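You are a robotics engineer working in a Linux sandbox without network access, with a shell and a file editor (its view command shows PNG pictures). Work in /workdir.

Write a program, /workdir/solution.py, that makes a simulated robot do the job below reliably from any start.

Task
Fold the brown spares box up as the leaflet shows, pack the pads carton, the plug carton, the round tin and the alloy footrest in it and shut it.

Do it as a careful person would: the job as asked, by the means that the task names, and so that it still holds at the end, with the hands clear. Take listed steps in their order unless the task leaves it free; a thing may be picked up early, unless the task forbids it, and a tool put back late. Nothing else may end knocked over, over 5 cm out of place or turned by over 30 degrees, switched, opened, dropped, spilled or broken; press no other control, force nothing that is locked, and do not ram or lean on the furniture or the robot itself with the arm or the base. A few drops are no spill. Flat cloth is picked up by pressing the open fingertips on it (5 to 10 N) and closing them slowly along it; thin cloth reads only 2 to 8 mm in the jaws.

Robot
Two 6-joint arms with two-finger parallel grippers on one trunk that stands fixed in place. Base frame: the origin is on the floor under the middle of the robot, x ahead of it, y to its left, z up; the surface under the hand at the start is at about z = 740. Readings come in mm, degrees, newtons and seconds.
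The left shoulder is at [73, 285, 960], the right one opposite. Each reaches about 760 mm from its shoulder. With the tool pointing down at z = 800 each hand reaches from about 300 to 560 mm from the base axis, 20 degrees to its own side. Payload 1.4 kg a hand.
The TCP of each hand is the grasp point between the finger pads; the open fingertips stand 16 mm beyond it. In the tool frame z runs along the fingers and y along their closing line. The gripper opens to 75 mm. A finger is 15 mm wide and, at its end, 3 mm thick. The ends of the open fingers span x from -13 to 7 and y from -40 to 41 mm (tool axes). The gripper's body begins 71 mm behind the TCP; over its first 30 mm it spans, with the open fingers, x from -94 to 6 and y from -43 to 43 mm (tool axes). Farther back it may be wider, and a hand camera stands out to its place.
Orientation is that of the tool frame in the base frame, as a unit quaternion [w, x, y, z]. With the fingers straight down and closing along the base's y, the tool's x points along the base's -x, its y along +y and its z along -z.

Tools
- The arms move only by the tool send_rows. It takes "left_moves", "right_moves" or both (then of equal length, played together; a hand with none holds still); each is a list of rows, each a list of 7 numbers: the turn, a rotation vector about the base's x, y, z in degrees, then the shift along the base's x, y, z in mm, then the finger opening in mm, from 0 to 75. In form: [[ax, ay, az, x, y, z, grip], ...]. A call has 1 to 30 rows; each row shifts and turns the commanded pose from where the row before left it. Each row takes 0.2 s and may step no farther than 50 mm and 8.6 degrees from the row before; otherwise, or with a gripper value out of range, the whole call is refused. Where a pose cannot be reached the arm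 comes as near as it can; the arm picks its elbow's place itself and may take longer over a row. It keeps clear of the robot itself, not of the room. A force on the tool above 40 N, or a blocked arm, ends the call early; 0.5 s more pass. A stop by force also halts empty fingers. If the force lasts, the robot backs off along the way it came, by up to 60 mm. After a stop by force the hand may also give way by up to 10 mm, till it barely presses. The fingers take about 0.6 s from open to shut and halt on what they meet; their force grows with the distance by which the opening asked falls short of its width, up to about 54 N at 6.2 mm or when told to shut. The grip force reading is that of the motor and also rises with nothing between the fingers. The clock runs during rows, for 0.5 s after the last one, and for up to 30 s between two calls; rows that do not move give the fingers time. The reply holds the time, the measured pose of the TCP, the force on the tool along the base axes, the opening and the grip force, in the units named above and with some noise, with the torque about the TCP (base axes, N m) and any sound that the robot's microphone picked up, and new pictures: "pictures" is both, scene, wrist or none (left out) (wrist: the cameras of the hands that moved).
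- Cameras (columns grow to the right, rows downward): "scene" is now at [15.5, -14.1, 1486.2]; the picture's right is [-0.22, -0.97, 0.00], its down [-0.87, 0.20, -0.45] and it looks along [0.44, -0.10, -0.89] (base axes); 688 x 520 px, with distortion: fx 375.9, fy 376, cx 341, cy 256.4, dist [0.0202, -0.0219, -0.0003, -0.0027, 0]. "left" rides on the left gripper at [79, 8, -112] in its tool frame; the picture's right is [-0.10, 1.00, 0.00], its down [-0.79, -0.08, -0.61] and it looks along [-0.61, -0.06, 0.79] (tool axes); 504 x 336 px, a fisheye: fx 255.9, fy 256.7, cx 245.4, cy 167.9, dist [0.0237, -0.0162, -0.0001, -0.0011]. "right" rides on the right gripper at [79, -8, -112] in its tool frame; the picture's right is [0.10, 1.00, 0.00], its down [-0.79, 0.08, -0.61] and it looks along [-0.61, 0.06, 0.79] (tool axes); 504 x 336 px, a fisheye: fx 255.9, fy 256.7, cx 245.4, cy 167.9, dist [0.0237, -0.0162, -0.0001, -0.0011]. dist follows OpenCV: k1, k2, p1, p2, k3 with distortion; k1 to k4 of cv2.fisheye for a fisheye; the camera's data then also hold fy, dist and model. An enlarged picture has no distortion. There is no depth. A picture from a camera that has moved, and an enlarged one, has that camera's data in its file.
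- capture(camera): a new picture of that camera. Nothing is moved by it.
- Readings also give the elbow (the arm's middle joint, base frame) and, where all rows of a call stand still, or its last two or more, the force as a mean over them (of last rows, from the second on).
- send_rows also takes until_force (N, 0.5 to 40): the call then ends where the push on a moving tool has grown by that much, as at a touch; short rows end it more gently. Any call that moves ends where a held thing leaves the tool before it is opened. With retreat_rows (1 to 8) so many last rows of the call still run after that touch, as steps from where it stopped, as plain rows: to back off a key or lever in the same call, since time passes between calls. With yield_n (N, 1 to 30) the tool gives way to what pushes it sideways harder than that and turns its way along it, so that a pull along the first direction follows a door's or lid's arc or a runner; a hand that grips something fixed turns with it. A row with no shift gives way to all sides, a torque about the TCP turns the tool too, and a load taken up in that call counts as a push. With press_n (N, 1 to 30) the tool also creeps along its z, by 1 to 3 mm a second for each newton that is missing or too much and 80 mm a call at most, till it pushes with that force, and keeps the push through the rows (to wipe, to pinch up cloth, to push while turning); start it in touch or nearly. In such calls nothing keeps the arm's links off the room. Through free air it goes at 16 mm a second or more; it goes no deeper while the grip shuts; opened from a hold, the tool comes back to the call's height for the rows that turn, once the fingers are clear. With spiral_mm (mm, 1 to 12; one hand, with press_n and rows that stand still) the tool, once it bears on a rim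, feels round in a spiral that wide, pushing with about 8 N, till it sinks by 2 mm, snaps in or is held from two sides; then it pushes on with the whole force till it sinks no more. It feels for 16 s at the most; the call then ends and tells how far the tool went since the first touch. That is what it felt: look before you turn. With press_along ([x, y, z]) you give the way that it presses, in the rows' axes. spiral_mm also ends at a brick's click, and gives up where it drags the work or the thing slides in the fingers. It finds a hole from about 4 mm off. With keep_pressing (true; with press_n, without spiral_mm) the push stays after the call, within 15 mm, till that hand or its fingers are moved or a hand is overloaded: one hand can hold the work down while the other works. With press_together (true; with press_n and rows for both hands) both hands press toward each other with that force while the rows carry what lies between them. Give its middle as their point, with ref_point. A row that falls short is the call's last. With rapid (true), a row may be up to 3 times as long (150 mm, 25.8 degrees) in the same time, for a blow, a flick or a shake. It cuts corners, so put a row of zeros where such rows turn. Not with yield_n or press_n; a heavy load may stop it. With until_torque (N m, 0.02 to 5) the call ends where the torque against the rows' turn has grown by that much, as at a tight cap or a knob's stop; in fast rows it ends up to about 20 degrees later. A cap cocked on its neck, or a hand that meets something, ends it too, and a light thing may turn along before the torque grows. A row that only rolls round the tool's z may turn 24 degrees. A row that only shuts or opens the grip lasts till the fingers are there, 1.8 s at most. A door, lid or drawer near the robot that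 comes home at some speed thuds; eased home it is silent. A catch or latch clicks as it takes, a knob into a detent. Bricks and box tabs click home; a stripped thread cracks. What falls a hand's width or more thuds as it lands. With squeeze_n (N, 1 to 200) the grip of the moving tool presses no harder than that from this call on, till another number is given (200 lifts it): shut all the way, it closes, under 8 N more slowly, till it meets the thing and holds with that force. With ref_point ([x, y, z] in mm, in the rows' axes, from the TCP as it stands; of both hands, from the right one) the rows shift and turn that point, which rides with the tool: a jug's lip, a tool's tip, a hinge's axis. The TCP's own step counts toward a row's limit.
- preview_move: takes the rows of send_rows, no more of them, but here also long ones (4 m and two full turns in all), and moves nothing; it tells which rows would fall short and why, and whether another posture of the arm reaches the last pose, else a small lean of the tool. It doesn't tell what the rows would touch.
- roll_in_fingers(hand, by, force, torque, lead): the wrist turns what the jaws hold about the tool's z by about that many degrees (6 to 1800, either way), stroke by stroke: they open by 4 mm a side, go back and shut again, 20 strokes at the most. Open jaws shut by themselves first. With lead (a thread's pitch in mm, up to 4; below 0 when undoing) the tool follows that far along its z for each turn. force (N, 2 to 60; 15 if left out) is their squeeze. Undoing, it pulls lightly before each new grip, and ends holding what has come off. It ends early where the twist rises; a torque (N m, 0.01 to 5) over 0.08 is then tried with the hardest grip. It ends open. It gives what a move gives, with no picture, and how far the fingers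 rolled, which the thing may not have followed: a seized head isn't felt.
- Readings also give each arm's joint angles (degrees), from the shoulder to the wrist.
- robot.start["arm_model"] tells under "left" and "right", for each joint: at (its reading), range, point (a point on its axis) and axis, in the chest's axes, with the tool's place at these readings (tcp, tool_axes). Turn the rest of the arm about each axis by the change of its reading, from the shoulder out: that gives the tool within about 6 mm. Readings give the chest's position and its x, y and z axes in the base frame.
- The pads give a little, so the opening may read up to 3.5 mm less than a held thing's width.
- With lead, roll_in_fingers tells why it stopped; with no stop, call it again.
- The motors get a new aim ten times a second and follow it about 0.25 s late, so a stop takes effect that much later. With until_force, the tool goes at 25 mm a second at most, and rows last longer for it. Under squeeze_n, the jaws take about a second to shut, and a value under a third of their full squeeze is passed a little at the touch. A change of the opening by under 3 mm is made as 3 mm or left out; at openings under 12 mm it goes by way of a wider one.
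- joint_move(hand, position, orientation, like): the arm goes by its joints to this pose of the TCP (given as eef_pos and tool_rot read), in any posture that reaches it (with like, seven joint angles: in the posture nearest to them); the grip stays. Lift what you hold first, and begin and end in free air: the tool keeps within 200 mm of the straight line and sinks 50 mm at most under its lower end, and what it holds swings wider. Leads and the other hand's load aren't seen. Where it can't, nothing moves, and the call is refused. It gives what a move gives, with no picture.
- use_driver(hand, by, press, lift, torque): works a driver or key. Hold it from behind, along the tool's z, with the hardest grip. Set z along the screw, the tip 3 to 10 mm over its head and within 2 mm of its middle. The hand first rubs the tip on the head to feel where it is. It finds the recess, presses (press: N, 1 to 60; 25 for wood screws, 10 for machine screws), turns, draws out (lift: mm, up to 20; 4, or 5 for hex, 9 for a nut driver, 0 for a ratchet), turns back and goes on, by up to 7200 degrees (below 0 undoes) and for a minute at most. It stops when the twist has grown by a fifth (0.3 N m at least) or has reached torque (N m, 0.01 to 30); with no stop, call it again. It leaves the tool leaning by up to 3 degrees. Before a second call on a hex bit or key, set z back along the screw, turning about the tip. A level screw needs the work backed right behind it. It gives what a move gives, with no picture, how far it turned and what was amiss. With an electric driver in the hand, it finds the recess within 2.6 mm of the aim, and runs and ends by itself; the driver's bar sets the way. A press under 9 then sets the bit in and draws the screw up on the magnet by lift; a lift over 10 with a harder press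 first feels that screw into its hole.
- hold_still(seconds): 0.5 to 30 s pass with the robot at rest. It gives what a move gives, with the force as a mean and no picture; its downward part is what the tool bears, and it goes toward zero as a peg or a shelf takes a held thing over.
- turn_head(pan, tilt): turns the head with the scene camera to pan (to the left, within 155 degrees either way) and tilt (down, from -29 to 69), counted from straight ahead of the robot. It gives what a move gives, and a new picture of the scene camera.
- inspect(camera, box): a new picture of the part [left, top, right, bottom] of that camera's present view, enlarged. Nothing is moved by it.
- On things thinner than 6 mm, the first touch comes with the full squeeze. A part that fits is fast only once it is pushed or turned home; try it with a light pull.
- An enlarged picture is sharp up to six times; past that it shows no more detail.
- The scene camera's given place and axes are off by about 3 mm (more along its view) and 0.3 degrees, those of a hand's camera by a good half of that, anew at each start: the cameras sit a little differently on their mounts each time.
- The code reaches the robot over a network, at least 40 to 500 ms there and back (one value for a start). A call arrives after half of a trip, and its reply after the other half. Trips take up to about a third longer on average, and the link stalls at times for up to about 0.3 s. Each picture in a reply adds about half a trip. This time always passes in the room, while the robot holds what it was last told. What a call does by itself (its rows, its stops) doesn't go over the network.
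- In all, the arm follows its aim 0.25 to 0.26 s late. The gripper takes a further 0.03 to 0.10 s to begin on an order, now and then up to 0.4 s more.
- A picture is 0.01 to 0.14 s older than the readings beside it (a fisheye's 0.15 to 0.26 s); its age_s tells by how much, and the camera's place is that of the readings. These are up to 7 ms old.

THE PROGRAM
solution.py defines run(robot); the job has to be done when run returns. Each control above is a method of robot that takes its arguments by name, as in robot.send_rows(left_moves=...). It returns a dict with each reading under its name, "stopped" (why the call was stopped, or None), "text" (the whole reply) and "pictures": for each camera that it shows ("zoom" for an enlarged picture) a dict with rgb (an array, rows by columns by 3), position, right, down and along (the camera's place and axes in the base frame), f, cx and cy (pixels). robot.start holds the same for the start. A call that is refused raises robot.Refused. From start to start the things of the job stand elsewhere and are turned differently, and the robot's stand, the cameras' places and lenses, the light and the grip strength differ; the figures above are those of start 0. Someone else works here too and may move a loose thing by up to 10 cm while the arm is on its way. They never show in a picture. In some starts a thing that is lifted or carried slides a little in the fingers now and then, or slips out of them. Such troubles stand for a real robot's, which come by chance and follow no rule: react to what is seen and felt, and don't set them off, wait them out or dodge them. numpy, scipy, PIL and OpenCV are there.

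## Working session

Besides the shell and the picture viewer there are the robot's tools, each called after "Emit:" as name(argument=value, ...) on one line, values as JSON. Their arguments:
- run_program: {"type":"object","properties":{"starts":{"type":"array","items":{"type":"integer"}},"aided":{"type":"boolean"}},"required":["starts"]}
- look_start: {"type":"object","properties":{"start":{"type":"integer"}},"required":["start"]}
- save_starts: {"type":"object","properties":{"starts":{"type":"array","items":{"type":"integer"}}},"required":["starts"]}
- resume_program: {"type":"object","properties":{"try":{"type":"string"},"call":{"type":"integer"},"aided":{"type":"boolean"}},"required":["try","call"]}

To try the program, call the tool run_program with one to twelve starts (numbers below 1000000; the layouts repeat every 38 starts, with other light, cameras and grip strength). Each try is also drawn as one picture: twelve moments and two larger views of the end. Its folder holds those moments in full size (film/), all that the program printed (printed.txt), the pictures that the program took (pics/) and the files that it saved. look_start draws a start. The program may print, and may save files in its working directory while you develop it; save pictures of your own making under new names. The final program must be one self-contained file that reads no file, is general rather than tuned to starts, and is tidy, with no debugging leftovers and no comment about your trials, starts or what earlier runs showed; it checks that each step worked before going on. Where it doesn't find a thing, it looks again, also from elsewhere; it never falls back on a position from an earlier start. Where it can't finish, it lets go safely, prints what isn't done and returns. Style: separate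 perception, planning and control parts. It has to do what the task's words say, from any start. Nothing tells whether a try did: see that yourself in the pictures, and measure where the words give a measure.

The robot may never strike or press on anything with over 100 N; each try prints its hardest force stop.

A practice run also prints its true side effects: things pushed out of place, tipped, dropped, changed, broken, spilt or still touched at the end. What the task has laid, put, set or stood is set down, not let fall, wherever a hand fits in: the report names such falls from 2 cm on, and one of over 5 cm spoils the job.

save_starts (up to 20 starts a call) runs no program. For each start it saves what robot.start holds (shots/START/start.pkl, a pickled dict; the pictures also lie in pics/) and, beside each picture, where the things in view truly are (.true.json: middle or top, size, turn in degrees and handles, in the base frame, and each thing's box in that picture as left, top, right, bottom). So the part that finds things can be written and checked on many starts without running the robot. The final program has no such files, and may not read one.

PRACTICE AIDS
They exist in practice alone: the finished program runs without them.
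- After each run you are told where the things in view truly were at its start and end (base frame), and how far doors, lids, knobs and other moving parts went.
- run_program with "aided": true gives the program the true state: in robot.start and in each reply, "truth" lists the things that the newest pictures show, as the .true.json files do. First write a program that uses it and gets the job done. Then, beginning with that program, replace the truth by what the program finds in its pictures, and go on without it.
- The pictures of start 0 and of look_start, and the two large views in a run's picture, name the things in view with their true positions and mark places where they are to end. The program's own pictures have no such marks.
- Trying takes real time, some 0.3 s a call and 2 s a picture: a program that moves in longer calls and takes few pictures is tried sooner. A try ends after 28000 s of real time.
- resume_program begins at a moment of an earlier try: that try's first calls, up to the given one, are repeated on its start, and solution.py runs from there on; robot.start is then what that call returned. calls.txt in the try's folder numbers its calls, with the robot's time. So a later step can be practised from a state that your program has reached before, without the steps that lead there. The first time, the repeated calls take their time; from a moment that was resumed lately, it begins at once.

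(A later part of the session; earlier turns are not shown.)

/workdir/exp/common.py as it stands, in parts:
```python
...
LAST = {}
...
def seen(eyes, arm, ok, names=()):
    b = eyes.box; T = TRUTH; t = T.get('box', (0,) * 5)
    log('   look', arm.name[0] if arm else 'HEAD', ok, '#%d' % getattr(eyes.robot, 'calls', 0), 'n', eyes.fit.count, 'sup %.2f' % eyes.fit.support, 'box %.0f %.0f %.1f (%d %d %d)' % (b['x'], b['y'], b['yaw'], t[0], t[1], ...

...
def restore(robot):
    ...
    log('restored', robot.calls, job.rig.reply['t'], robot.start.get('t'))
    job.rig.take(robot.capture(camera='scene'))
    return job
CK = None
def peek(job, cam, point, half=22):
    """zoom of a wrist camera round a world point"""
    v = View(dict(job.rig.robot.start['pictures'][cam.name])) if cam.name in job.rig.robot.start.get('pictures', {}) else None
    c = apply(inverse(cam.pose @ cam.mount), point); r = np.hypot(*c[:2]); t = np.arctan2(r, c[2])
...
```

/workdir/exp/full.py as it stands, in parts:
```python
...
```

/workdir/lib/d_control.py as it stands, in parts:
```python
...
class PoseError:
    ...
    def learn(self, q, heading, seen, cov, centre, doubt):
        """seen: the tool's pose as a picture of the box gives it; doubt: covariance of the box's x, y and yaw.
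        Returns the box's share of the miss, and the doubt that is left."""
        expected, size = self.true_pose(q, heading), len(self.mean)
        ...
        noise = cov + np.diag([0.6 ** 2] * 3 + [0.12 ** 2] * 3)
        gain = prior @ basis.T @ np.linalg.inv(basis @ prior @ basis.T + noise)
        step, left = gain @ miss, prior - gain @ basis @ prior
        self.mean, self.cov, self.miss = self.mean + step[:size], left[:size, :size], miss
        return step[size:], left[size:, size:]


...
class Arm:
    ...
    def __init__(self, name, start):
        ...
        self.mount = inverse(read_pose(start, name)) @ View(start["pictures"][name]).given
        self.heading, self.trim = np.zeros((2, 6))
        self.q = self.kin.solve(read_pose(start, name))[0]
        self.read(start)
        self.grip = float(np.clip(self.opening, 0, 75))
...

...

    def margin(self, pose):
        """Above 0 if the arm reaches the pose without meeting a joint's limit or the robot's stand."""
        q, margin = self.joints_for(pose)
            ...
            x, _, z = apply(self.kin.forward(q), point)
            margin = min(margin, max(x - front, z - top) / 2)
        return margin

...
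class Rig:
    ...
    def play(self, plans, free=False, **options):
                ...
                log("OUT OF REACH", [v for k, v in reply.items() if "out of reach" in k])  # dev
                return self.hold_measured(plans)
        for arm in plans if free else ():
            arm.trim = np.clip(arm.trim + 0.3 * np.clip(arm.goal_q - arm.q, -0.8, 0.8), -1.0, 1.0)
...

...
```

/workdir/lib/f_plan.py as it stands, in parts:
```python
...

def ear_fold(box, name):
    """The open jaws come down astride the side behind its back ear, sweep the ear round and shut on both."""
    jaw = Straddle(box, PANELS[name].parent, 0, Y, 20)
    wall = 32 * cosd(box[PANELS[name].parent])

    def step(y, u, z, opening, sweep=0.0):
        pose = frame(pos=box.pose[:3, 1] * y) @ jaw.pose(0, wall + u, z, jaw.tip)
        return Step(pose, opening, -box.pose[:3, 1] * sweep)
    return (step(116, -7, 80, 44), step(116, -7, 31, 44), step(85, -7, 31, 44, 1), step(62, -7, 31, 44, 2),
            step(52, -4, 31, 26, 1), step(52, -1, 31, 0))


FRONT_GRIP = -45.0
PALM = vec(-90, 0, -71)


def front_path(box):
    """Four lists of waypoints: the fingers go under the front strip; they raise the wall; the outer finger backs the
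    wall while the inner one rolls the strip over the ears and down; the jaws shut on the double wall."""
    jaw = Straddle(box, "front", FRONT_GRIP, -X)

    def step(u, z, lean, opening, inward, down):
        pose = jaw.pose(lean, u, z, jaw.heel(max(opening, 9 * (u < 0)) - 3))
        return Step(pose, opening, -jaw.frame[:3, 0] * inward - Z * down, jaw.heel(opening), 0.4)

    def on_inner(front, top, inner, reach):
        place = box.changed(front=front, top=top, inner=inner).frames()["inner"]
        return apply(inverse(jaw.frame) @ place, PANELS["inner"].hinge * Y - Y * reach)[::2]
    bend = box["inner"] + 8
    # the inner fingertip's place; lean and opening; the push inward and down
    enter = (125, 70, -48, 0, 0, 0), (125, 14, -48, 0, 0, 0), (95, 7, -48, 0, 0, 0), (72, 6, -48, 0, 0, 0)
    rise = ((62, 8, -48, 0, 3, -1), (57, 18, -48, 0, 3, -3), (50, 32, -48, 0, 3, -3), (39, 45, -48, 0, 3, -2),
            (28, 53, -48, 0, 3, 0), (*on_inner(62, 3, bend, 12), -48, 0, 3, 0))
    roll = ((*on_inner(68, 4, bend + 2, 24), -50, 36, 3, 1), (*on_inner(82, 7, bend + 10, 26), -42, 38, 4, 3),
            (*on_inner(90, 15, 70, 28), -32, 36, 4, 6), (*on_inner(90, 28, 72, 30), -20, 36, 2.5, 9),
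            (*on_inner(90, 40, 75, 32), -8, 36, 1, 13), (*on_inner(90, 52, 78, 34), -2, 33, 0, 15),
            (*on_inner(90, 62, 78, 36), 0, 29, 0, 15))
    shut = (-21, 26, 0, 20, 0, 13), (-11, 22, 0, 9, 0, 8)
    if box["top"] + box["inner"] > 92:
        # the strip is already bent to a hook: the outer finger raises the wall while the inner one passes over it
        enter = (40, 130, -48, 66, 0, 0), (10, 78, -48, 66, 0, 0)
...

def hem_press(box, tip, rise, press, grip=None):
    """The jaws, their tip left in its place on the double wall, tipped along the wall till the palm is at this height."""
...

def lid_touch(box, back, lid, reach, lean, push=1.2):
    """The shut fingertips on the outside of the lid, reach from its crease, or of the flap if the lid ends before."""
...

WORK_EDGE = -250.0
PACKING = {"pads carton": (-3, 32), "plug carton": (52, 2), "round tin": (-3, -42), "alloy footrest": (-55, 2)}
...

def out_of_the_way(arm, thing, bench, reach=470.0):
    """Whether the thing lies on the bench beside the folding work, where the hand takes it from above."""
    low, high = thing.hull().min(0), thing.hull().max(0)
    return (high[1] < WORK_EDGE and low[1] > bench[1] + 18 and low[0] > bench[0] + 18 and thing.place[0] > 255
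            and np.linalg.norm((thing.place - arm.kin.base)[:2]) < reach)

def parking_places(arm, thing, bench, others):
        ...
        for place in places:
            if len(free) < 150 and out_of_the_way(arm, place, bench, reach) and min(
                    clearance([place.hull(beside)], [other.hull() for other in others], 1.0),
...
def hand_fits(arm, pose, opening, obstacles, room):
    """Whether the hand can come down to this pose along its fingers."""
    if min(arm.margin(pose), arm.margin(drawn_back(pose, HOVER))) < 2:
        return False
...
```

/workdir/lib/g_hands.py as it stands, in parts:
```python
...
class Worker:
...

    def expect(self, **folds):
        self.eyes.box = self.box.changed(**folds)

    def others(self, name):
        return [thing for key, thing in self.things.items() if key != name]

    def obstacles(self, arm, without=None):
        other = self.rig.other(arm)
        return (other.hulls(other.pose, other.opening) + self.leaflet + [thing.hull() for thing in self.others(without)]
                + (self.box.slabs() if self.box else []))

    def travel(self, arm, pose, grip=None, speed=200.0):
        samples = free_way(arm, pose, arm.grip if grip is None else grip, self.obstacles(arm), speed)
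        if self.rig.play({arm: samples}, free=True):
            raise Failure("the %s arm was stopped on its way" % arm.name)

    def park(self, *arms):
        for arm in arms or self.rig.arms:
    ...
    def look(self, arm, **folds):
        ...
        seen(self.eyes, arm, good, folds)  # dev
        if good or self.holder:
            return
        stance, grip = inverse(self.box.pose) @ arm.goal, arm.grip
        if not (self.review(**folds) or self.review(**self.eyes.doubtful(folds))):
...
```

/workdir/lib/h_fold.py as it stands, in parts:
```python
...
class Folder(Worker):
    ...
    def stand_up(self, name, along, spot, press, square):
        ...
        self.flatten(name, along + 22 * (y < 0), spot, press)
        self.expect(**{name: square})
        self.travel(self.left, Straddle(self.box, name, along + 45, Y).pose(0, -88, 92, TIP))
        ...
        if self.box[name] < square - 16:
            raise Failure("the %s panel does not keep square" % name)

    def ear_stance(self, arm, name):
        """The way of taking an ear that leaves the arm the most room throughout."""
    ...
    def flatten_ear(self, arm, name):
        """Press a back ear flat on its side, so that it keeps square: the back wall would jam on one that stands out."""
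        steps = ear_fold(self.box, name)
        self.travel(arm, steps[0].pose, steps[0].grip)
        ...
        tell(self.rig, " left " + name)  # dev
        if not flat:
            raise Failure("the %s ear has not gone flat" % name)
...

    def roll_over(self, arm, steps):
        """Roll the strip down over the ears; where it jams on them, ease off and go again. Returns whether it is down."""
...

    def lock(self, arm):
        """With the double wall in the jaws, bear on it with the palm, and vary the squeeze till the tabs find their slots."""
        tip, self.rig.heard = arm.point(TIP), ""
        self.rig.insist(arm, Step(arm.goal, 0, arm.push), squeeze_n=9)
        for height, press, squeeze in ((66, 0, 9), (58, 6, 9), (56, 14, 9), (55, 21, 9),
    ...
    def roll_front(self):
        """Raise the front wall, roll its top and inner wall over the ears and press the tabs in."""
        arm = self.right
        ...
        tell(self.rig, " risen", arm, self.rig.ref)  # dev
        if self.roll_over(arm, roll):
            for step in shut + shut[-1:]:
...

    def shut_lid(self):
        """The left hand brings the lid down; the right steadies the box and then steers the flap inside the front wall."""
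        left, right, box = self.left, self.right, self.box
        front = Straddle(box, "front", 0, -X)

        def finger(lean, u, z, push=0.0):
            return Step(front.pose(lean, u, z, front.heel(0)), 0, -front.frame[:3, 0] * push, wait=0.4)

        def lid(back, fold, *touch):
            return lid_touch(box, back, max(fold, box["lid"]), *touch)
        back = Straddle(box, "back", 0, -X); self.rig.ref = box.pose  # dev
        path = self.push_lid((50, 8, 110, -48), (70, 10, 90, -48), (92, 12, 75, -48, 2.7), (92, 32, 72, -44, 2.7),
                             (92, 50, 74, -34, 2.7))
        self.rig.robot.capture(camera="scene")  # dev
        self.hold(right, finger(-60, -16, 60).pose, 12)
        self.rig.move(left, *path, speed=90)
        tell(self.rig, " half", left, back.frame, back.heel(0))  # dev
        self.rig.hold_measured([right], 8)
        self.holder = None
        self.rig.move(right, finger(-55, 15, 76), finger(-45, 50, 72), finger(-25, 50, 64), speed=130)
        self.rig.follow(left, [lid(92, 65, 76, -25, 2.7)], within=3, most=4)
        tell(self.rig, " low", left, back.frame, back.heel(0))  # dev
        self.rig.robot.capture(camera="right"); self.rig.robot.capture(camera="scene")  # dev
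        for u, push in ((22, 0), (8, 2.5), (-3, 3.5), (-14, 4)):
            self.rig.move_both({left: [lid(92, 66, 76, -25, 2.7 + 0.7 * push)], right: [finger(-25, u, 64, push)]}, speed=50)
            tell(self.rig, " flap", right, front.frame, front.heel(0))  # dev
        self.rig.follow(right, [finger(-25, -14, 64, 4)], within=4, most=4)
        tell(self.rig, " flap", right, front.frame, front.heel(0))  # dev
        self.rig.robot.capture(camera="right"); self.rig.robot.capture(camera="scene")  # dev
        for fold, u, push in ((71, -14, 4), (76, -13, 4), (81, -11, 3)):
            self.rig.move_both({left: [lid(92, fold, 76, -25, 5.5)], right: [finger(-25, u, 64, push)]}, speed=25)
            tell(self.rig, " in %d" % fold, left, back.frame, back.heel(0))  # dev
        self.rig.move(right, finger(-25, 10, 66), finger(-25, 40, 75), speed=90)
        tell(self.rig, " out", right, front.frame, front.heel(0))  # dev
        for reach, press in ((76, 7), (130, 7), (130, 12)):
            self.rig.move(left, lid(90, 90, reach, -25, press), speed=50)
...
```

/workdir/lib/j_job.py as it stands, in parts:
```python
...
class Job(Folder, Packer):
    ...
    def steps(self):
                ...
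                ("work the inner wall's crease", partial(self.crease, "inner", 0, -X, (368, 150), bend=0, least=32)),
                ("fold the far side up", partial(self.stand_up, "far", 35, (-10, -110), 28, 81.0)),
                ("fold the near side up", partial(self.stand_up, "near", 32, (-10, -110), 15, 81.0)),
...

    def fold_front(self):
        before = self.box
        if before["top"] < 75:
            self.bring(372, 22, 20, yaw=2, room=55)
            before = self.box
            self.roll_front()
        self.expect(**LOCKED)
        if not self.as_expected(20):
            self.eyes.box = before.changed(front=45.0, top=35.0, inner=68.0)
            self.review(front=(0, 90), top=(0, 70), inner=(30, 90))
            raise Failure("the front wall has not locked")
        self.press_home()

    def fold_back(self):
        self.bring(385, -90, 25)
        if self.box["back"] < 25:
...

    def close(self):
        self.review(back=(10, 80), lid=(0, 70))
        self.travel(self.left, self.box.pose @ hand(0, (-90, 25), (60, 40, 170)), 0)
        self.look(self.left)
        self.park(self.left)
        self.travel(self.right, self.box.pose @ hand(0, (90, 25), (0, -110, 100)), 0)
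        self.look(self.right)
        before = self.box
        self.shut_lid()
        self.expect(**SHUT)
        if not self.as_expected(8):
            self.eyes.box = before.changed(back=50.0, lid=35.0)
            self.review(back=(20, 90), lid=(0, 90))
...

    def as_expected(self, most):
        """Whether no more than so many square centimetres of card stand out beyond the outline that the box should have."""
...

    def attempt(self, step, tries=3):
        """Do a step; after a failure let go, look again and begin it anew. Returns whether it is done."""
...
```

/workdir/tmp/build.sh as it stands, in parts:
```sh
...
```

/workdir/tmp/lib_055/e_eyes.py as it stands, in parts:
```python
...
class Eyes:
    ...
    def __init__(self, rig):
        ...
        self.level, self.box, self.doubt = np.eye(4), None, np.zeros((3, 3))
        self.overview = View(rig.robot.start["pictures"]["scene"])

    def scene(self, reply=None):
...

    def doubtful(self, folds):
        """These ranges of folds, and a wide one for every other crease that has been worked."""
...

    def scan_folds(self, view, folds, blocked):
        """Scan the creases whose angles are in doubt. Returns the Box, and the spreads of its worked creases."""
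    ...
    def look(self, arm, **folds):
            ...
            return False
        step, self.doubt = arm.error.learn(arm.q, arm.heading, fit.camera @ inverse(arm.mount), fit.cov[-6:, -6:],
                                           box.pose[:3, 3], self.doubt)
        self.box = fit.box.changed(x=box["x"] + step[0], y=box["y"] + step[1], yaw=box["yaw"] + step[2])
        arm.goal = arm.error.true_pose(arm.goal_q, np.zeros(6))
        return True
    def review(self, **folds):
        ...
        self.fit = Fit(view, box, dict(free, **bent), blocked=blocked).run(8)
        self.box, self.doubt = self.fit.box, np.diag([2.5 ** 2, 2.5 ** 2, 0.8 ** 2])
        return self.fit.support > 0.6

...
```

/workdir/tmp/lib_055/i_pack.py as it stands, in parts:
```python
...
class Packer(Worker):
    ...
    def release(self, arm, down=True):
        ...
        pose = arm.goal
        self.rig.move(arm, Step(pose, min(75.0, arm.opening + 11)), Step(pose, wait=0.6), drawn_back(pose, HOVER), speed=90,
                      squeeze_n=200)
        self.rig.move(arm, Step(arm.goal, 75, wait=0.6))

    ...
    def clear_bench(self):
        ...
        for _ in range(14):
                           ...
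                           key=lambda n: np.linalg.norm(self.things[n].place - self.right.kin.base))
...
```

```bash
cd /workdir && grep -h "look . False" runs/056_*/log.txt | cut -c1-140; grep -c "weak look" runs/056_*/log.txt; grep -h "look [lr]" runs/056_*/log.txt | wc -l; cat > tmp/t9.py <<'E'
exec(open('/workdir/tmp/dev.py').read())
import glob
job=ckof(glob.glob('/workdir/runs/056_start9/ck_1_*')[0]); arm=job.right
job.things['alloy footrest']=Thing(FOOTREST,274,-304,89)
t=job.things['round tin']; print(t.place)
for extra in (0,4,8,12,16,22):
    STAND = (((-44, 0, -60), 232+extra, 930+extra), ((84, 0, -122), 194+extra, 893+extra))
    pl=plan_transfer(arm,t,parking_places(arm,t,job.bench,job.others('round tin')),job.obstacles(arm,'round tin'),np.inf)
    if pl is None: print(extra,None); continue
    th,g,o,tg=pl
    print(extra,th.yaw,rotvec(g[:3,:3]@DOWN).round(),o)
    for h in (60,30,0):
        p=arm.kin.forward(arm.joints_for(drawn_back(th.pose@g,h))[0])
        print('   ',h,p[:3,3].round(),[apply(p,s[0]).round() for s in STAND], apply(p,(-44,0,-150)).round())
E
python3 tmp/t9.py; grep -h "OUT OF REACH" runs/05[3-6]_*/log.txt | sed -E 's/row [0-9]+//g' | sort | uniq -c | sort -rn | head; grep -l "OUT OF REACH" runs/05[3-6]_*/log.txt | tr '\n' ' '
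```

```text
   look l False #68 n 104 sup 0.68 box 375 126 20.2 (368 123 31) 
   look l False #83 n 118 sup 0.67 box 372 124 7.3 (377 126 21) 
   look r False #6 n 62 sup 0.21 box 467 239 21.2 (463 238 21) 
   look r False #679 n 46 sup 0.70 box 398 -40 -6.4 (398 -83 -7) back 49(32)
   look l False #72 n 54 sup 0.24 box 346 122 -10.9 (293 162 -34) 
   look l False #210 n 61 sup 0.65 box 335 129 -1.7 (323 137 -5) far 20(69)
   look l False #309 n 121 sup 0.57 box 379 13 2.0 (380 23 2) inner 28(45)
   look l False #315 n 134 sup 0.63 box 379 22 1.6 (380 23 2) 
   look l False #332 n 153 sup 0.64 box 379 19 1.1 (380 24 1) near 80(68)
runs/056_start0/log.txt:4
runs/056_start1/log.txt:2
runs/056_start11/log.txt:2
runs/056_start12/log.txt:2
runs/056_start17/log.txt:0
runs/056_start23/log.txt:1
runs/056_start24/log.txt:0
runs/056_start28/log.txt:11
runs/056_start3/log.txt:2
runs/056_start9/log.txt:0
481
[191. -85. 740.]
0 45.0 [ 0. 12.  0.] 70.0
    60 [206. -77. 824.] [array([246., -36., 871.]), array([ 171., -113.,  963.])] [262. -19. 958.]
    30 [201. -82. 795.] [array([241., -40., 841.]), array([ 166., -117.,  934.])] [257. -23. 928.]
    0 [196. -87. 765.] [array([236., -45., 812.]), array([ 161., -122.,  905.])] [252. -28. 899.]
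4 30.0 [ 0. 12.  0.] 70.0
    60 [208. -80. 824.] [array([257., -50., 870.]), array([ 164., -104.,  963.])] [276. -37. 958.]
    30 [202. -83. 794.] [array([251., -53., 841.]), array([ 158., -107.,  933.])] [270. -40. 928.]
    0 [196. -87. 765.] [array([245., -56., 812.]), array([ 152., -111.,  904.])] [264. -43. 899.]
8 30.0 [ 0. 24.  0.] 70.0
    60 [220. -73. 821.] [array([276., -38., 855.]), array([201., -82., 968.])] [310. -16. 935.]
    30 [208. -79. 793.] [array([265., -44., 827.]), array([190., -88., 940.])] [299. -23. 908.]
    0 [197. -85. 766.] [array([254., -51., 800.]), array([179., -94., 913.])] [288. -29. 880.]
12 30.0 [ 0. 24.  0.] 70.0
    60 [220. -73. 821.] [array([276., -38., 855.]), array([201., -82., 968.])] [310. -16. 935.]
    30 [208. -79. 793.] [array([265., -44., 827.]), array([190., -88., 940.])] [299. -23. 908.]
    0 [197. -85. 766.] [array([254., -51., 800.]), array([179., -94., 913.])] [288. -29. 880.]
16 30.0 [ 0. 36.  0.] 70.0
    60 [230. -66. 815.] [array([292., -28., 835.]), array([239., -59., 963.])] [340.   1. 905.]
    30 [215. -75. 791.] [array([276., -37., 810.]), array([224., -68., 939.])] [324.  -8. 880.]
    0 [199. -84. 767.] [array([260., -46., 786.]), array([208., -77., 915.])] [309. -17. 856.]
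22 None
      3 OUT OF REACH [" (: the arm would meet the robot's body; short by 5.0 mm and 1.0 degrees)"]
      3 OUT OF REACH [" (: the arm would meet the robot's body; short by 3.0 mm and 1.0 degrees)"]
      3 OUT OF REACH [" (: the arm would meet the robot's body; short by 2.0 mm and 0.0 degrees)"]
      2 OUT OF REACH [" (: the arm would meet the robot's body; short by 3.0 mm and 0.0 degrees)"]
      2 OUT OF REACH [" (: the arm would meet the robot's body; short by 1.0 mm and 0.0 degrees)"]
      1 OUT OF REACH [" (: the arm would meet the robot's body; short by 9.0 mm and 2.0 degrees)"]
      1 OUT OF REACH [" (: the arm would meet the robot's body; short by 8.0 mm and 1.0 degrees)"]
      1 OUT OF REACH [" (: the arm would meet the robot's body; short by 7.0 mm and 1.0 degrees)"]
      1 OUT OF REACH [" (: the arm would meet the robot's body; short by 6.0 mm and 0.0 degrees)"]
      1 OUT OF REACH [" (: the arm would meet the robot's body; short by 4.0 mm and 1.0 degrees)"]
runs/055_start0/log.txt runs/055_start18/log.txt runs/055_start28/log.txt runs/055_start9/log.txt runs/056_start0/log.txt runs/056_start28/log.txt runs/056_start9/log.txt 
```

```bash
cd /workdir && rm -rf tmp/lib_056 && cp -r lib tmp/lib_056 && python3 - <<'E'
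import re
def sub(f, a, b, n=1):
    s=open('lib/'+f).read()
    assert s.count(a)>=1, (f,a)
    assert n==0 or s.count(a)==n, (f,a,s.count(a))
    open('lib/'+f,'w').write(s.replace(a,b))
def between(f, a, b, new):
    s=open('lib/'+f).read(); i=s.index(a); j=s.index(b,i) if b else len(s)
    open('lib/'+f,'w').write(s[:i]+new+s[j:])

# ---- control
sub('d_control.py','''        Returns the box's share of the miss, and the doubt that is left."""''','''        Returns the box's share of the miss and the doubt that is left, or None if the miss is past belief."""''')
sub('d_control.py','''        gain = prior @ basis.T @ np.linalg.inv(basis @ prior @ basis.T + noise)
        step, left = gain @ miss, prior - gain @ basis @ prior
        self.mean, self.cov, self.miss = self.mean + step[:size], left[:size, :size], miss
''','''        weight = np.linalg.inv(basis @ prior @ basis.T + noise)
        gain = prior @ basis.T @ weight
        step, left = gain @ miss, prior - gain @ basis @ prior
        LAST["chi"] = miss @ weight @ miss, (step[size:] / np.sqrt(np.diag(doubt) + 1e-6)).round(1)  # dev
        if np.linalg.norm(step[size:size + 2]) > 5 + 3 * np.sqrt(doubt[0, 0]):
            return None
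        self.mean, self.cov = self.mean + step[:size], left[:size, :size]
''')
sub('d_control.py','''    def margin(self, pose):
        """Above 0 if the arm reaches the pose without meeting a joint's limit or the robot's stand."""''','''    def margin(self, pose, room=0.0):
        """Above 0 if the arm reaches the pose without meeting a joint's limit, and with this room to the robot's stand."""''')
sub('d_control.py','max(x - front, z - top) / 2)','(max(x - front, z - top) - room) / 2)')
sub('d_control.py','''        self.heading, self.trim = np.zeros((2, 6))
''','''        self.heading, self.trim = np.zeros((2, 6))
        self.stand_room = 8.0
''')
sub('d_control.py','''                return self.hold_measured(plans)
''','''                for arm in plans:
                    arm.stand_room = min(16.0, arm.stand_room + 4)
                return self.hold_measured(plans)
''')
sub('f_plan.py','if min(arm.margin(pose), arm.margin(drawn_back(pose, HOVER))) < 2:','if min(arm.margin(drawn_back(pose, back), arm.stand_room) for back in (0, HOVER)) < 2:')

# ---- eyes
sub('e_eyes.py','''        self.overview = View(rig.robot.start["pictures"]["scene"])
''','''        self.overview, self.known = View(rig.robot.start["pictures"]["scene"]), set()
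''')
between('e_eyes.py','    def doubtful(','    def scan_folds','''    def expect(self, **folds):
        """Note folds that the work fixes more closely than a picture tells them."""
        self.box = self.box.changed(**folds)
        self.known |= set(folds)

    def adopt(self, box, folds):
        """Take over a fitted box; known folds stay as they are unless they were asked for."""
        self.known -= set(folds)
        self.box = box.changed(**{name: self.box[name] for name in self.known})

    def doubtful(self, folds):
        """These ranges of folds, and a wide one for every other worked crease that is not known."""
        box = self.box
        return {n: folds.get(n, (max(0, box[n] - 24), box[n] + 20)) for n in PANELS
                if n in folds or (box[n] > 5 and n not in self.known)}

''')
sub('e_eyes.py','''        step, self.doubt = arm.error.learn(arm.q, arm.heading, fit.camera @ inverse(arm.mount), fit.cov[-6:, -6:],
                                           box.pose[:3, 3], self.doubt)
        self.box = fit.box.changed(x=box["x"] + step[0], y=box["y"] + step[1], yaw=box["yaw"] + step[2])
''','''        learnt = arm.error.learn(arm.q, arm.heading, fit.camera @ inverse(arm.mount), fit.cov[-6:, -6:],
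                                 box.pose[:3, 3], self.doubt)
        if learnt is None:
            return False
        (dx, dy, swing), self.doubt = learnt
        self.adopt(fit.box.changed(x=box["x"] + dx, y=box["y"] + dy, yaw=box["yaw"] + swing), folds)
''')
sub('e_eyes.py','''        self.box, self.doubt = self.fit.box, np.diag([2.5 ** 2, 2.5 ** 2, 0.8 ** 2])
''','''        self.adopt(self.fit.box, folds)
        self.doubt = np.diag([2.5 ** 2, 2.5 ** 2, 0.8 ** 2])
''')
sub('g_hands.py','''    def expect(self, **folds):
        self.eyes.box = self.box.changed(**folds)

''','')
for f in ('h_fold.py','j_job.py'):
    s=open('lib/'+f).read(); open('lib/'+f,'w').write(s.replace('self.expect(','self.eyes.expect('))
sub('g_hands.py','''        if good or self.holder:
            return
''','''        if self.holder and self.eyes.fit.support < 0.4:
            raise Failure("the box is not where the hand holds it")
        if good or self.holder:
            return
''')

# ---- plan
between('f_plan.py','def ear_fold(','def hem_press','''def ear_fold(box, name):
    """Three lists of waypoints: the open jaws come down astride the side behind its back ear and sweep the ear round;
    they shut on both; they let the ear out again while the outer finger backs the side."""
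    jaw = Straddle(box, PANELS[name].parent, 0, Y, 20)

    def step(y, u, z, opening, sweep=0.0, wait=0.0):
        pose = frame(pos=box.pose[:3, 1] * y) @ jaw.pose(0, u, z, jaw.tip)
        return Step(pose, opening, -box.pose[:3, 1] * sweep, wait=wait)
    sweep = (116, -1, 80, 44), (116, -1, 31, 44), (85, -1, 31, 44, 1), (62, -5, 31, 44, 2), (52, -4, 31, 26, 1)
    shut = (52, -1, 31, 0), (52, -1, 31, 0, 0, 1.2)
    leave = (52, -9, 31, 30, 0, 0.6), (100, -9, 32, 34), (104, -9, 85, 34)
    return [[step(*row) for row in rows] for rows in (sweep, shut, leave)]


FRONT_GRIP = -45.0
PALM = vec(-90, 0, -71)


def front_step(box, u, z, lean, opening, inward, down):
    """A waypoint at the front wall: the inner fingertip's place, lean and opening, and the push inward and down."""
    jaw = Straddle(box, "front", FRONT_GRIP, -X)
    pose = jaw.pose(lean, u, z, jaw.heel(max(opening, 9 * (u < 0)) - 3))
    return Step(pose, opening, -jaw.frame[:3, 0] * inward - Z * down, jaw.heel(opening), 0.4)


def front_wedge(box):
    """The shut fingers go under the front strip like a wedge, stand the wall upright and let it spring back."""
    places = ((125, 70, 0, 0), (125, 17, 0, 0), (95, 11, 0, 0), (74, 10, 0, 0), (60, 10, 3, 0), (48, 11, 5, -1),
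              (40, 19, 5, -2), (32, 31, 4, -3), (21, 40, 5, -2), (10, 43, 5, -1), (2, 44, 6, 0),
              (24, 38, 1, 0), (52, 30, 0, 0), (78, 36, 0, 0), (90, 110, 0, 0))
    return [front_step(box, u, z, -48, 0, inward, down) for u, z, inward, down in places]


def front_roll(box):
    """Four lists of waypoints: the open jaws come over the half raised wall; the outer finger stands it upright and backs
    it while the inner one rolls the strip over the ears and down; the jaws shut on the double wall."""
    into_jaw = inverse(Straddle(box, "front", 0, -X).frame)

    def on_inner(top, inner, reach):
        place = box.changed(front=90, top=top, inner=inner).frames()["inner"]
        return apply(into_jaw @ place, PANELS["inner"].hinge * Y - Y * reach)[::2]
    enter = (44, 136, -48, 66, 0, 0), (12, 80, -48, 66, 0, 0)
    rise = [(36 * cosd(front) - 42, 36 * sind(front) + 50, -48, 66, 5, 0) for front in (55, 70, 88)]
    roll = ((*on_inner(28, 72, 30), -20, 36, 2.5, 9), (*on_inner(40, 75, 32), -8, 36, 1, 13),
            (*on_inner(52, 78, 34), -2, 33, 0, 15), (*on_inner(62, 78, 36), 0, 29, 0, 15))
    shut = (-21, 28, 0, 20, 0, 11), (-11, 26, 0, 9, 0, 6)
    return [[front_step(box, *row) for row in rows] for rows in (enter, rise, roll, shut)]


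''')
between('f_plan.py','def lid_touch(','WORK_EDGE','''def lid_touch(box, back, lid, reach, lean, push=1.2, forward=0.0):
    """The shut fingertips on the outside of the lid, reach from its crease; they push on it, and toward the front."""
    jaw, place = Straddle(box, "back", 0, -X), box.changed(back=back, lid=lid).frames()["lid"]
    u, _, z = apply(inverse(jaw.frame) @ place, (PANELS["lid"].hinge + Y * reach) * Y)
    return Step(jaw.pose(lean, u, z, jaw.heel(0)), 0, place[:3, 2] * push - box.pose[:3, 1] * forward)


def flap_touch(box, lid, flap, push):
    """The shut fingertips, from the front, on the outside of the lid's flap."""
    jaw, place = Straddle(box, "front", 0, -X), box.changed(back=90, lid=lid, flap=flap).frames()["flap"]
    u, _, z = apply(inverse(jaw.frame) @ place, PANELS["flap"].hinge * Y + vec(0, 29, -2))
    return Step(jaw.pose(-60, u, z, TIP), 0, place[:3, 2] * push, wait=0.4)


''')
sub('f_plan.py','''def out_of_the_way(arm, thing, bench, reach=470.0):
    """Whether the thing lies on the bench beside the folding work, where the hand takes it from above."""
    low, high = thing.hull().min(0), thing.hull().max(0)
    return (high[1] < WORK_EDGE and low[1] > bench[1] + 18 and low[0] > bench[0] + 18 and thing.place[0] > 255
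''','''def out_of_the_way(arm, thing, bench, reach, spare):
    """Whether the thing lies on the bench beside the folding work, with mm to spare, where the hand takes it from above."""
    low, high = thing.hull().min(0) - spare, thing.hull().max(0) + spare / 2
    return (high[1] < WORK_EDGE + 7 and low[1] > bench[1] + 4 and low[0] > bench[0] + 4 and thing.place[0] > 255
''')
sub('f_plan.py','out_of_the_way(arm, place, bench, reach)','out_of_the_way(arm, place, bench, reach, 14)')
sub('i_pack.py','out_of_the_way(self.right, thing, self.bench, 510)','out_of_the_way(self.right, thing, self.bench, 515, 0)')
sub('i_pack.py','''        self.rig.move(arm, Step(pose, min(75.0, arm.opening + 11)), Step(pose, wait=0.6), drawn_back(pose, HOVER), speed=90,
                      squeeze_n=200)
''','''        self.rig.move(arm, Step(pose, min(75.0, arm.opening + 11)), Step(pose, wait=0.6), Step(drawn_back(pose, 24), wait=1.2),
                      drawn_back(pose, HOVER), speed=90, squeeze_n=200)
        tell(self.rig, " off")  # dev
''')

# ---- fold
sub('h_fold.py','''            raise Failure("the %s panel does not keep square" % name)
''','''            raise Failure("the %s panel does not keep square" % name)
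        self.eyes.expect(**{name: square})
''')
between('h_fold.py','        steps = ear_fold(self.box, name)','        if not flat:','''        sweep, shut, leave = ear_fold(self.box, name)
        self.travel(arm, sweep[0].pose, sweep[0].grip)
        self.rig.move(arm, *sweep[1:], speed=70)
        tell(self.rig, " swept " + name, arm, self.box.pose)  # dev
        self.rig.move(arm, *shut, squeeze_n=18)
        tell(self.rig, " flat " + name, arm, self.box.pose)  # dev
        flat = arm.opening < 13
        self.rig.move(arm, *leave, speed=90, squeeze_n=200)
        tell(self.rig, " left " + name)  # dev
''')
between('h_fold.py','    def roll_over(','    def lock(','''    def raise_front(self):
        """Bend the front wall's crease, so that the wall stays half raised."""
        arm = self.right
        self.travel(arm, front_wedge(self.box)[0].pose, 0)
        self.hold(self.left, self.box.pose @ hand(0, (-90, 20), (-35, 42, CARD)), 20)
        self.look(arm)
        stop = self.rig.move(arm, *front_wedge(self.box)[:11], speed=80)  # dev
        tell(self.rig, " wedged", arm, Straddle(self.box, "front", 0, -X).frame)  # dev
        stop = stop or self.rig.move(arm, *front_wedge(self.box)[11:], speed=80)
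        tell(self.rig, " raised")  # dev
        if stop:
            raise Failure("the fingers did not get under the front wall")
        self.eyes.expect(front=45.0)

    def roll_over(self, arm, steps):
        """Roll the strip down over the ears; where it jams on them, ease off and go again. Returns whether it is down."""
        for _ in range(3):
            self.rig.follow(arm, steps, within=7)
            tell(self.rig, " rolled z %.0f" % (arm.point(TIP)[2] - TABLE_Z), arm, self.rig.ref)  # dev
            if arm.point(TIP)[2] < TABLE_Z + 47:
                return True
            self.rig.move(arm, Step(raised(steps[0].pose, 12), steps[0].grip, wait=1.0), speed=80)
        return False

''')
sub('h_fold.py','''        tip, self.rig.heard = arm.point(TIP), ""
''','''        tip, self.rig.heard = np.maximum(arm.point(TIP), vec(-np.inf, -np.inf, TABLE_Z + 17)), ""
''')
between('h_fold.py','''        """Raise the front wall, roll its top''','''        if self.roll_over(arm, roll):''','''        """Stand the front wall up, roll its top and inner wall over the ears and press the tabs in."""
        arm = self.right
        self.travel(arm, front_roll(self.box)[0][0].pose, 66)
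        if not self.holder:
            self.hold(self.left, self.box.pose @ hand(0, (-90, 20), (-35, 42, CARD)), 20)
        self.look(arm)
        enter, rise, roll, shut = front_roll(self.box)
        self.rig.ref = Straddle(self.box, "front", 0, -X).frame  # dev
        if self.rig.move(arm, *enter, *rise, speed=80):
            raise Failure("the jaws did not get over the front wall")
        tell(self.rig, " risen", arm, self.rig.ref)  # dev
''')
between('h_fold.py','    def shut_lid(',None,'''    def shut_lid(self):
        """The left hand brings the lid down; the right steadies the box and then steers the flap inside the front wall."""
        left, right, box = self.left, self.right, self.box
        front = Straddle(box, "front", 0, -X)

        def finger(u, z):
            return front.pose(-60, u, z, front.heel(0))

        def lid(fold, *push):
            return lid_touch(box, 91, fold, 105, -25, *push)
        back = Straddle(box, "back", 0, -X); self.rig.ref = box.pose  # dev
        path = self.push_lid((50, 8, 110, -48), (70, 10, 105, -48), (92, 12, 105, -48, 2.4), (92, 32, 105, -44, 2.4),
                             (92, 50, 105, -34, 2.4))
        self.hold(right, finger(-16, 60), 12)
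        self.rig.move(left, *path, speed=90)
        tell(self.rig, " half", left, back.frame, back.heel(0))  # dev
        self.rig.hold_measured([right], 8)
        self.holder = None
        self.rig.move(right, finger(15, 78), finger(45, 90), finger(45, 140), speed=130, free=True)
        self.rig.follow(left, [lid(63, 2.2)], within=3, most=3)
        tell(self.rig, " low", left, back.frame, back.heel(0))  # dev
        self.rig.move(right, flap_touch(box, 64, 12, 0), speed=90)
        for fold, flap, push in ((64, 58, 0), (64, 78, 3), (64, 96, 6), (64, 112, 8.5), (70, 113, 8.5), (74, 112, 8.5), (78, 108, 8)):
            self.rig.move_both({left: [lid(fold, 1 + push / 2.4, push / 2)], right: [flap_touch(box, fold, flap, push)]}, speed=40)
            tell(self.rig, " flap %d" % fold, right, box.pose)  # dev
            tell(self.rig, "   left", left, back.frame, back.heel(0))  # dev
        self.rig.robot.capture(camera="right"); self.rig.robot.capture(camera="scene")  # dev
        self.rig.move_both({left: [lid(80, 5), lid(82, 5)], right: [finger(-2, 66), finger(35, 80)]}, speed=60)
        tell(self.rig, " out", right, box.pose)  # dev
        for press in (6, 13):
            self.rig.move(left, lid(90, press), lid(90, press), speed=40)
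            tell(self.rig, " home %d" % press, left, back.frame, back.heel(0))  # dev
        self.rig.move(left, lid(90, 0), raised(lid(90).pose, 15), raised(lid(90).pose, 70), speed=70)
        tell(self.rig, "shut")  # dev
''')

# ---- job
between('j_job.py','    def fold_front(','    def fold_back','''    def fold_front(self):
        if self.box["top"] < 75:
            self.bring(372, 22, 20, yaw=2, room=55)
            if self.box["front"] < 38:
                self.raise_front()
            before = self.box
            self.roll_front()
            self.eyes.expect(**LOCKED)
            if not self.as_expected(20):
                self.eyes.expect(**dict({name: before[name] for name in LOCKED}, front=50.0, top=35.0, inner=68.0))
                self.review(front=(0, 90), top=(0, 60), inner=(30, 90))
                raise Failure("the front wall has not locked")
        self.press_home()

''')
between('j_job.py','    def close(','    def as_expected','''    def close(self):
        self.review(back=(10, 80), lid=(0, 70))
        self.travel(self.right, self.box.pose @ hand(0, (90, 50), (0, -120, 110)), 0)
        self.look(self.right)
        before = self.box
        self.shut_lid()
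        self.eyes.expect(**SHUT)
        if not self.as_expected(8):
            self.eyes.expect(**dict({name: before[name] for name in SHUT}, back=50.0, lid=45.0))
            raise Failure("the lid does not stay shut")

''')
sub('j_job.py','def attempt(self, step, tries=3)','def attempt(self, step, tries=4)')
sub('j_job.py','(-10, -110), 28, 81.0)','(-10, -110), 28, 83.0)')
E
python3 - <<'E'
s=open('/workdir/exp/common.py').read()
s=s.replace("""'sup %.2f' % eyes.fit.support,""","""'sup %.2f' % eyes.fit.support, 'chi %.0f' % LAST.get('chi', (0,))[0],""")
s=s.replace("""    job.rig.take(robot.capture(camera='scene'))
    return job""","""    job.rig.take(robot.capture(camera='scene'))
    for a in job.rig.arms: a.__dict__.setdefault('stand_room', 8.0)
    if not hasattr(job.eyes, 'known'):
        job.eyes.known = set()
        if job.stage >= 12: job.eyes.expect(**LOCKED, near_wing=94.0, far_wing=94.0, near_back=92.0, far_back=92.0, flap=58.0)
    return job""")
open('/workdir/exp/common.py','w').write(s)
E
ls runs/056_start{23,1,12}/ck_16* runs/056_start{23,1,12,24}/ck_7*; tmp/build.sh exp/full.py runs/056_start{23,1,12}/ck_16*; cat tmp/fake.py | head -80
```

```text
runs/056_start1/ck_16_671.pkl
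runs/056_start1/ck_7_347.pkl
runs/056_start12/ck_16_732.pkl
runs/056_start12/ck_7_368.pkl
runs/056_start23/ck_16_615.pkl
runs/056_start23/ck_7_275.pkl
runs/056_start24/ck_7_353.pkl
"""dry run of solution.py against an ideal robot: catches plain bugs, reach failures and collisions between the arms"""
import sys,pickle,os,numpy as np,cv2,json,time
sys.path.insert(0,'/workdir/tmp')
N=int(sys.argv[1]); os.makedirs(f'/tmp/dry{N}',exist_ok=True); os.chdir(f'/tmp/dry{N}')
exec(compile(open('/workdir/solution.py').read(),'solution.py','exec'))
class Fake:
    class Refused(Exception): pass
    def __init__(s,n):
        s.start=pickle.load(open(f'/workdir/shots/{n}/start.pkl','rb'))
        T={t['name']:t for c in ('left','right','scene') for t in json.load(open(f'/workdir/shots/{n}/pics/000_{c}.true.json'))['things']}
        t=T['brown spares box']; s.box=Box(*t['centre'][:2],t['yaw']); s.t=0; s.calls=0; s.pics=0
        s.things={k:Thing(KINDS[k],*T[k]['centre'][:2],T[k]['yaw']) if k in T else Thing(KINDS[k],300,-420,90) for k in KINDS}
        s.pose={h:read_pose(s.start,h) for h in ('left','right')}; s.open={h:75. for h in s.pose}
        s.mount={h:inverse(s.pose[h])@View(s.start['pictures'][h]).given for h in s.pose}
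        s.scene=dict(s.start['pictures']['scene']); s.held=None; s.job=None; s.warned={}
    def reply(s,**pics):
        r=dict(t=round(s.t,1),stopped=None,text='',pictures=pics); s.calls+=1; s.pics+=len(pics)
        for h,T in s.pose.items():
            x,y,z,w=Rotation.from_matrix(T[:3,:3]).as_quat()
            r.update({h+'_eef_pos':T[:3,3].tolist(),h+'_tool_rot':[w,x,y,z],h+'_opening':s.open[h],h+'_ft_force':[0,0,0],h+'_finger_force':5,h+'_joint angles':[0]*7})
        return r
    def cam(s,camera):
        if camera=='scene': return s.scene
        T=s.pose[camera]@s.mount[camera]
        return dict(s.start['pictures'][camera],position=T[:3,3],right=T[:3,0],down=T[:3,1],along=T[:3,2])
    def capture(s,camera): s.t+=.5; return s.reply(**{camera:s.cam(camera)})
    def turn_head(s,pan,tilt): return s.capture('scene')
    def inspect(s,camera,box): s.t+=.5; return s.reply(zoom=s.cam(camera))
    def warn(s,what,d):
        f=sys._getframe(); names=[]
        while f: names.append(f.f_code.co_name); f=f.f_back
        key=what,'<'.join([n for n in names if n not in ('warn','send_rows','g','play','move','move_both','check','attempt','dev_run','run','<module>','<lambda>')][:3])
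        s.warned[key]=min(d,s.warned.get(key,99))
    def check(s,h):
        j=s.job; H={a.name:a.hulls(s.pose[a.name],s.open[a.name]) for a in j.rig.arms}
        d=clearance(H['left'],H['right'],15.)
        if d<15: s.warn('arms',d)
        d=clearance(H[h],j.leaflet,10.)
        if d<10:
            k=int(np.argmin([clearance([x],j.leaflet,10.) for x in H[h]])); s.warn('leaflet %s part %d boxx %d %s'%(h,k,j.box['x'],'nearup' if j.box['far']>50 and (j.box['near']<60 or 50<j.box['far_wing'] and j.box['near_wing']<60) else ''),d)
        d=clearance(H[h][2:],[t.hull() for k,t in s.things.items() if k!=s.held],6.)
        if d<6: s.warn('things',d)
        if j.box:
            for n in PANELS:
                d=clearance(H[h][2:],j.box.slabs([n]),4.)
                if d<4: s.warn(n,d)
        d=min(x[:,2].min() for x in H[h][2:])-740
        if d<8: s.warn('bench',d)
    def send_rows(s,left_moves=None,right_moves=None,**k):
        s.sq=k.get('squeeze_n',getattr(s,'sq',200)); n=len(left_moves or right_moves); assert n<=30
        for i in range(n):
          for h,rows in (('left',left_moves),('right',right_moves)):
            if not rows: continue
            r=rows[i]; assert np.linalg.norm(r[:3])<=8.6 and np.linalg.norm(r[3:6])<=50 and 0<=r[6]<=75,r
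            s.pose[h]=frame(turn(r[:3])@s.pose[h][:3,:3],s.pose[h][:3,3]+r[3:6]); s.open[h]=max(r[6],2 if s.t>0 and any(f in ('tuck_ear','lift_lid') for f in (sys._getframe(k).f_code.co_name for k in range(2,10))) else 0)+(20 if h=='left' and s.sq<20 and 0<r[6]<55 and s.calls%3==0 else 0)
            if h=='right':
                for key,t in s.things.items():
                    w=t.kind.size[1]; d=s.pose[h][:3,3]-t.place
                    if s.held is None and s.sq==18 and r[6]<w and np.linalg.norm(d[:2])<40 and d[2]<30: s.held=key; s.rel=inverse(s.pose[h])@t.pose
                    if s.held==key:
                        P=s.pose[h]@s.rel; s.things[key]=Thing(t.kind,*P[:2,3],np.degrees(np.arctan2(P[1,0],P[0,0]))); s.things[key].place[2]=P[2,3]
                        if r[6]>w: s.held=None
                        else: s.open[h]=w
                    elif r[6]<1 and d[2]<30 and clearance(hull:=[apply(s.pose[h],p) for p in hand_parts(0)[:2]],[t.hull()],1.)<.5: t.place[:2]+=r[3:5]
            if CHECK and i%2==0: s.check(h)
        s.t+=.2*n+.8; return s.reply()
    def joint_move(s,hand,position,orientation,like=None):
        w,x,y,z=orientation; s.pose[hand]=frame(Rotation.from_quat([x,y,z,w]).as_matrix(),position); s.t+=1.5; return s.reply()
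    def hold_still(s,seconds): s.t+=seconds; return s.reply()
CHECK=len(sys.argv)>2
f=Fake(N)
def look(s,a,**k):
    s.box=s.box.changed(**{n:min(hi,dict(inner=46,flap=58,back=s.box['back']).get(n,max(72,s.box[n]))) for n,(lo,hi) in k.items()}); f.t+=.5; f.pics+=1; return True
def level_on(s,box): s.box=f.box; return True
def find(s,view,kind,xr,yr,others):
    t=f.things[kind.name]; return Thing(kind,*t.place[:2],t.yaw,CARD*s.box.holds(t.place))
Eyes.look=look; Eyes.review=lambda s,**k: True; Eyes.level_on=level_on; Eyes.find=find
seen=lambda *a: None; overhang=lambda *a: 0.; find_box=lambda *a: (f.box,1.)
BENCH={11:(303,-395),24:(247,-401),18:(215,-403),17:(247,-450),26:(247,-450),33:(247,-450),35:(247,-450)}
find_bench=lambda v: BENCH.get(N,(215,-450))
```

```bash
cd /workdir && (python3 tmp/fake.py 23 c > tmp/f1.txt 2>&1 & python3 tmp/fake.py 9 c > tmp/f2.txt 2>&1; wait); tail -25 tmp/f1.txt | cut -c1-170; tail -22 tmp/f2.txt | cut -c1-170
```

```text
Traceback (most recent call last):
  File "/workdir/tmp/fake.py", line 87, in <module>
    t0=time.time(); run(f); print(N,'dry run ended: t',round(f.t),'calls',f.calls,'pics',f.pics,'cpu',round(time.time()-t0),'stage',getattr(f.job,'stage',0), 'leaflet',f.
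                    ~~~^^^
  File "solution.py", line 2352, in run
  File "solution.py", line 2347, in dev_run
  File "solution.py", line 2225, in attempt
  File "solution.py", line 2162, in fold_ears
  File "solution.py", line 1819, in tuck_ears
  File "solution.py", line 1778, in tuck_ear
  File "solution.py", line 1539, in look
AttributeError: 'Eyes' object has no attribute 'fit'
Traceback (most recent call last):
  File "/workdir/tmp/fake.py", line 87, in <module>
    t0=time.time(); run(f); print(N,'dry run ended: t',round(f.t),'calls',f.calls,'pics',f.pics,'cpu',round(time.time()-t0),'stage',getattr(f.job,'stage',0), 'leaflet',f.
                    ~~~^^^
  File "solution.py", line 2352, in run
  File "solution.py", line 2347, in dev_run
  File "solution.py", line 2225, in attempt
  File "solution.py", line 2162, in fold_ears
  File "solution.py", line 1819, in tuck_ears
  File "solution.py", line 1778, in tuck_ear
  File "solution.py", line 1539, in look
AttributeError: 'Eyes' object has no attribute 'fit'
```

```bash
cd /workdir && sed -i 's/        if self.holder and self.eyes.fit.support < 0.4:/        if self.holder and not good and self.eyes.fit.support < 0.4:/' lib/g_hands.py && tmp/build.sh exp/full.py runs/056_start{23,1,12}/ck_16* && (python3 tmp/fake.py 23 c > tmp/f1.txt 2>&1 & python3 tmp/fake.py 9 c > tmp/f2.txt 2>&1; wait); tail -25 tmp/f1.txt | cut -c1-170; tail -22 tmp/f2.txt | cut -c1-170
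```

```text
23 dry run ended: t 954 calls 385 pics 76 cpu 59 stage 17 leaflet [[690.0, -180.0], [690.0, 240.0]]
  near ('things', 'raise_front<fold_front') 5.6
  near ('arms', 'travel<stand_up') 14.7
9 dry run ended: t 966 calls 391 pics 77 cpu 56 stage 17 leaflet [[567.0, 0.0], [697.0, 400.0]]
```

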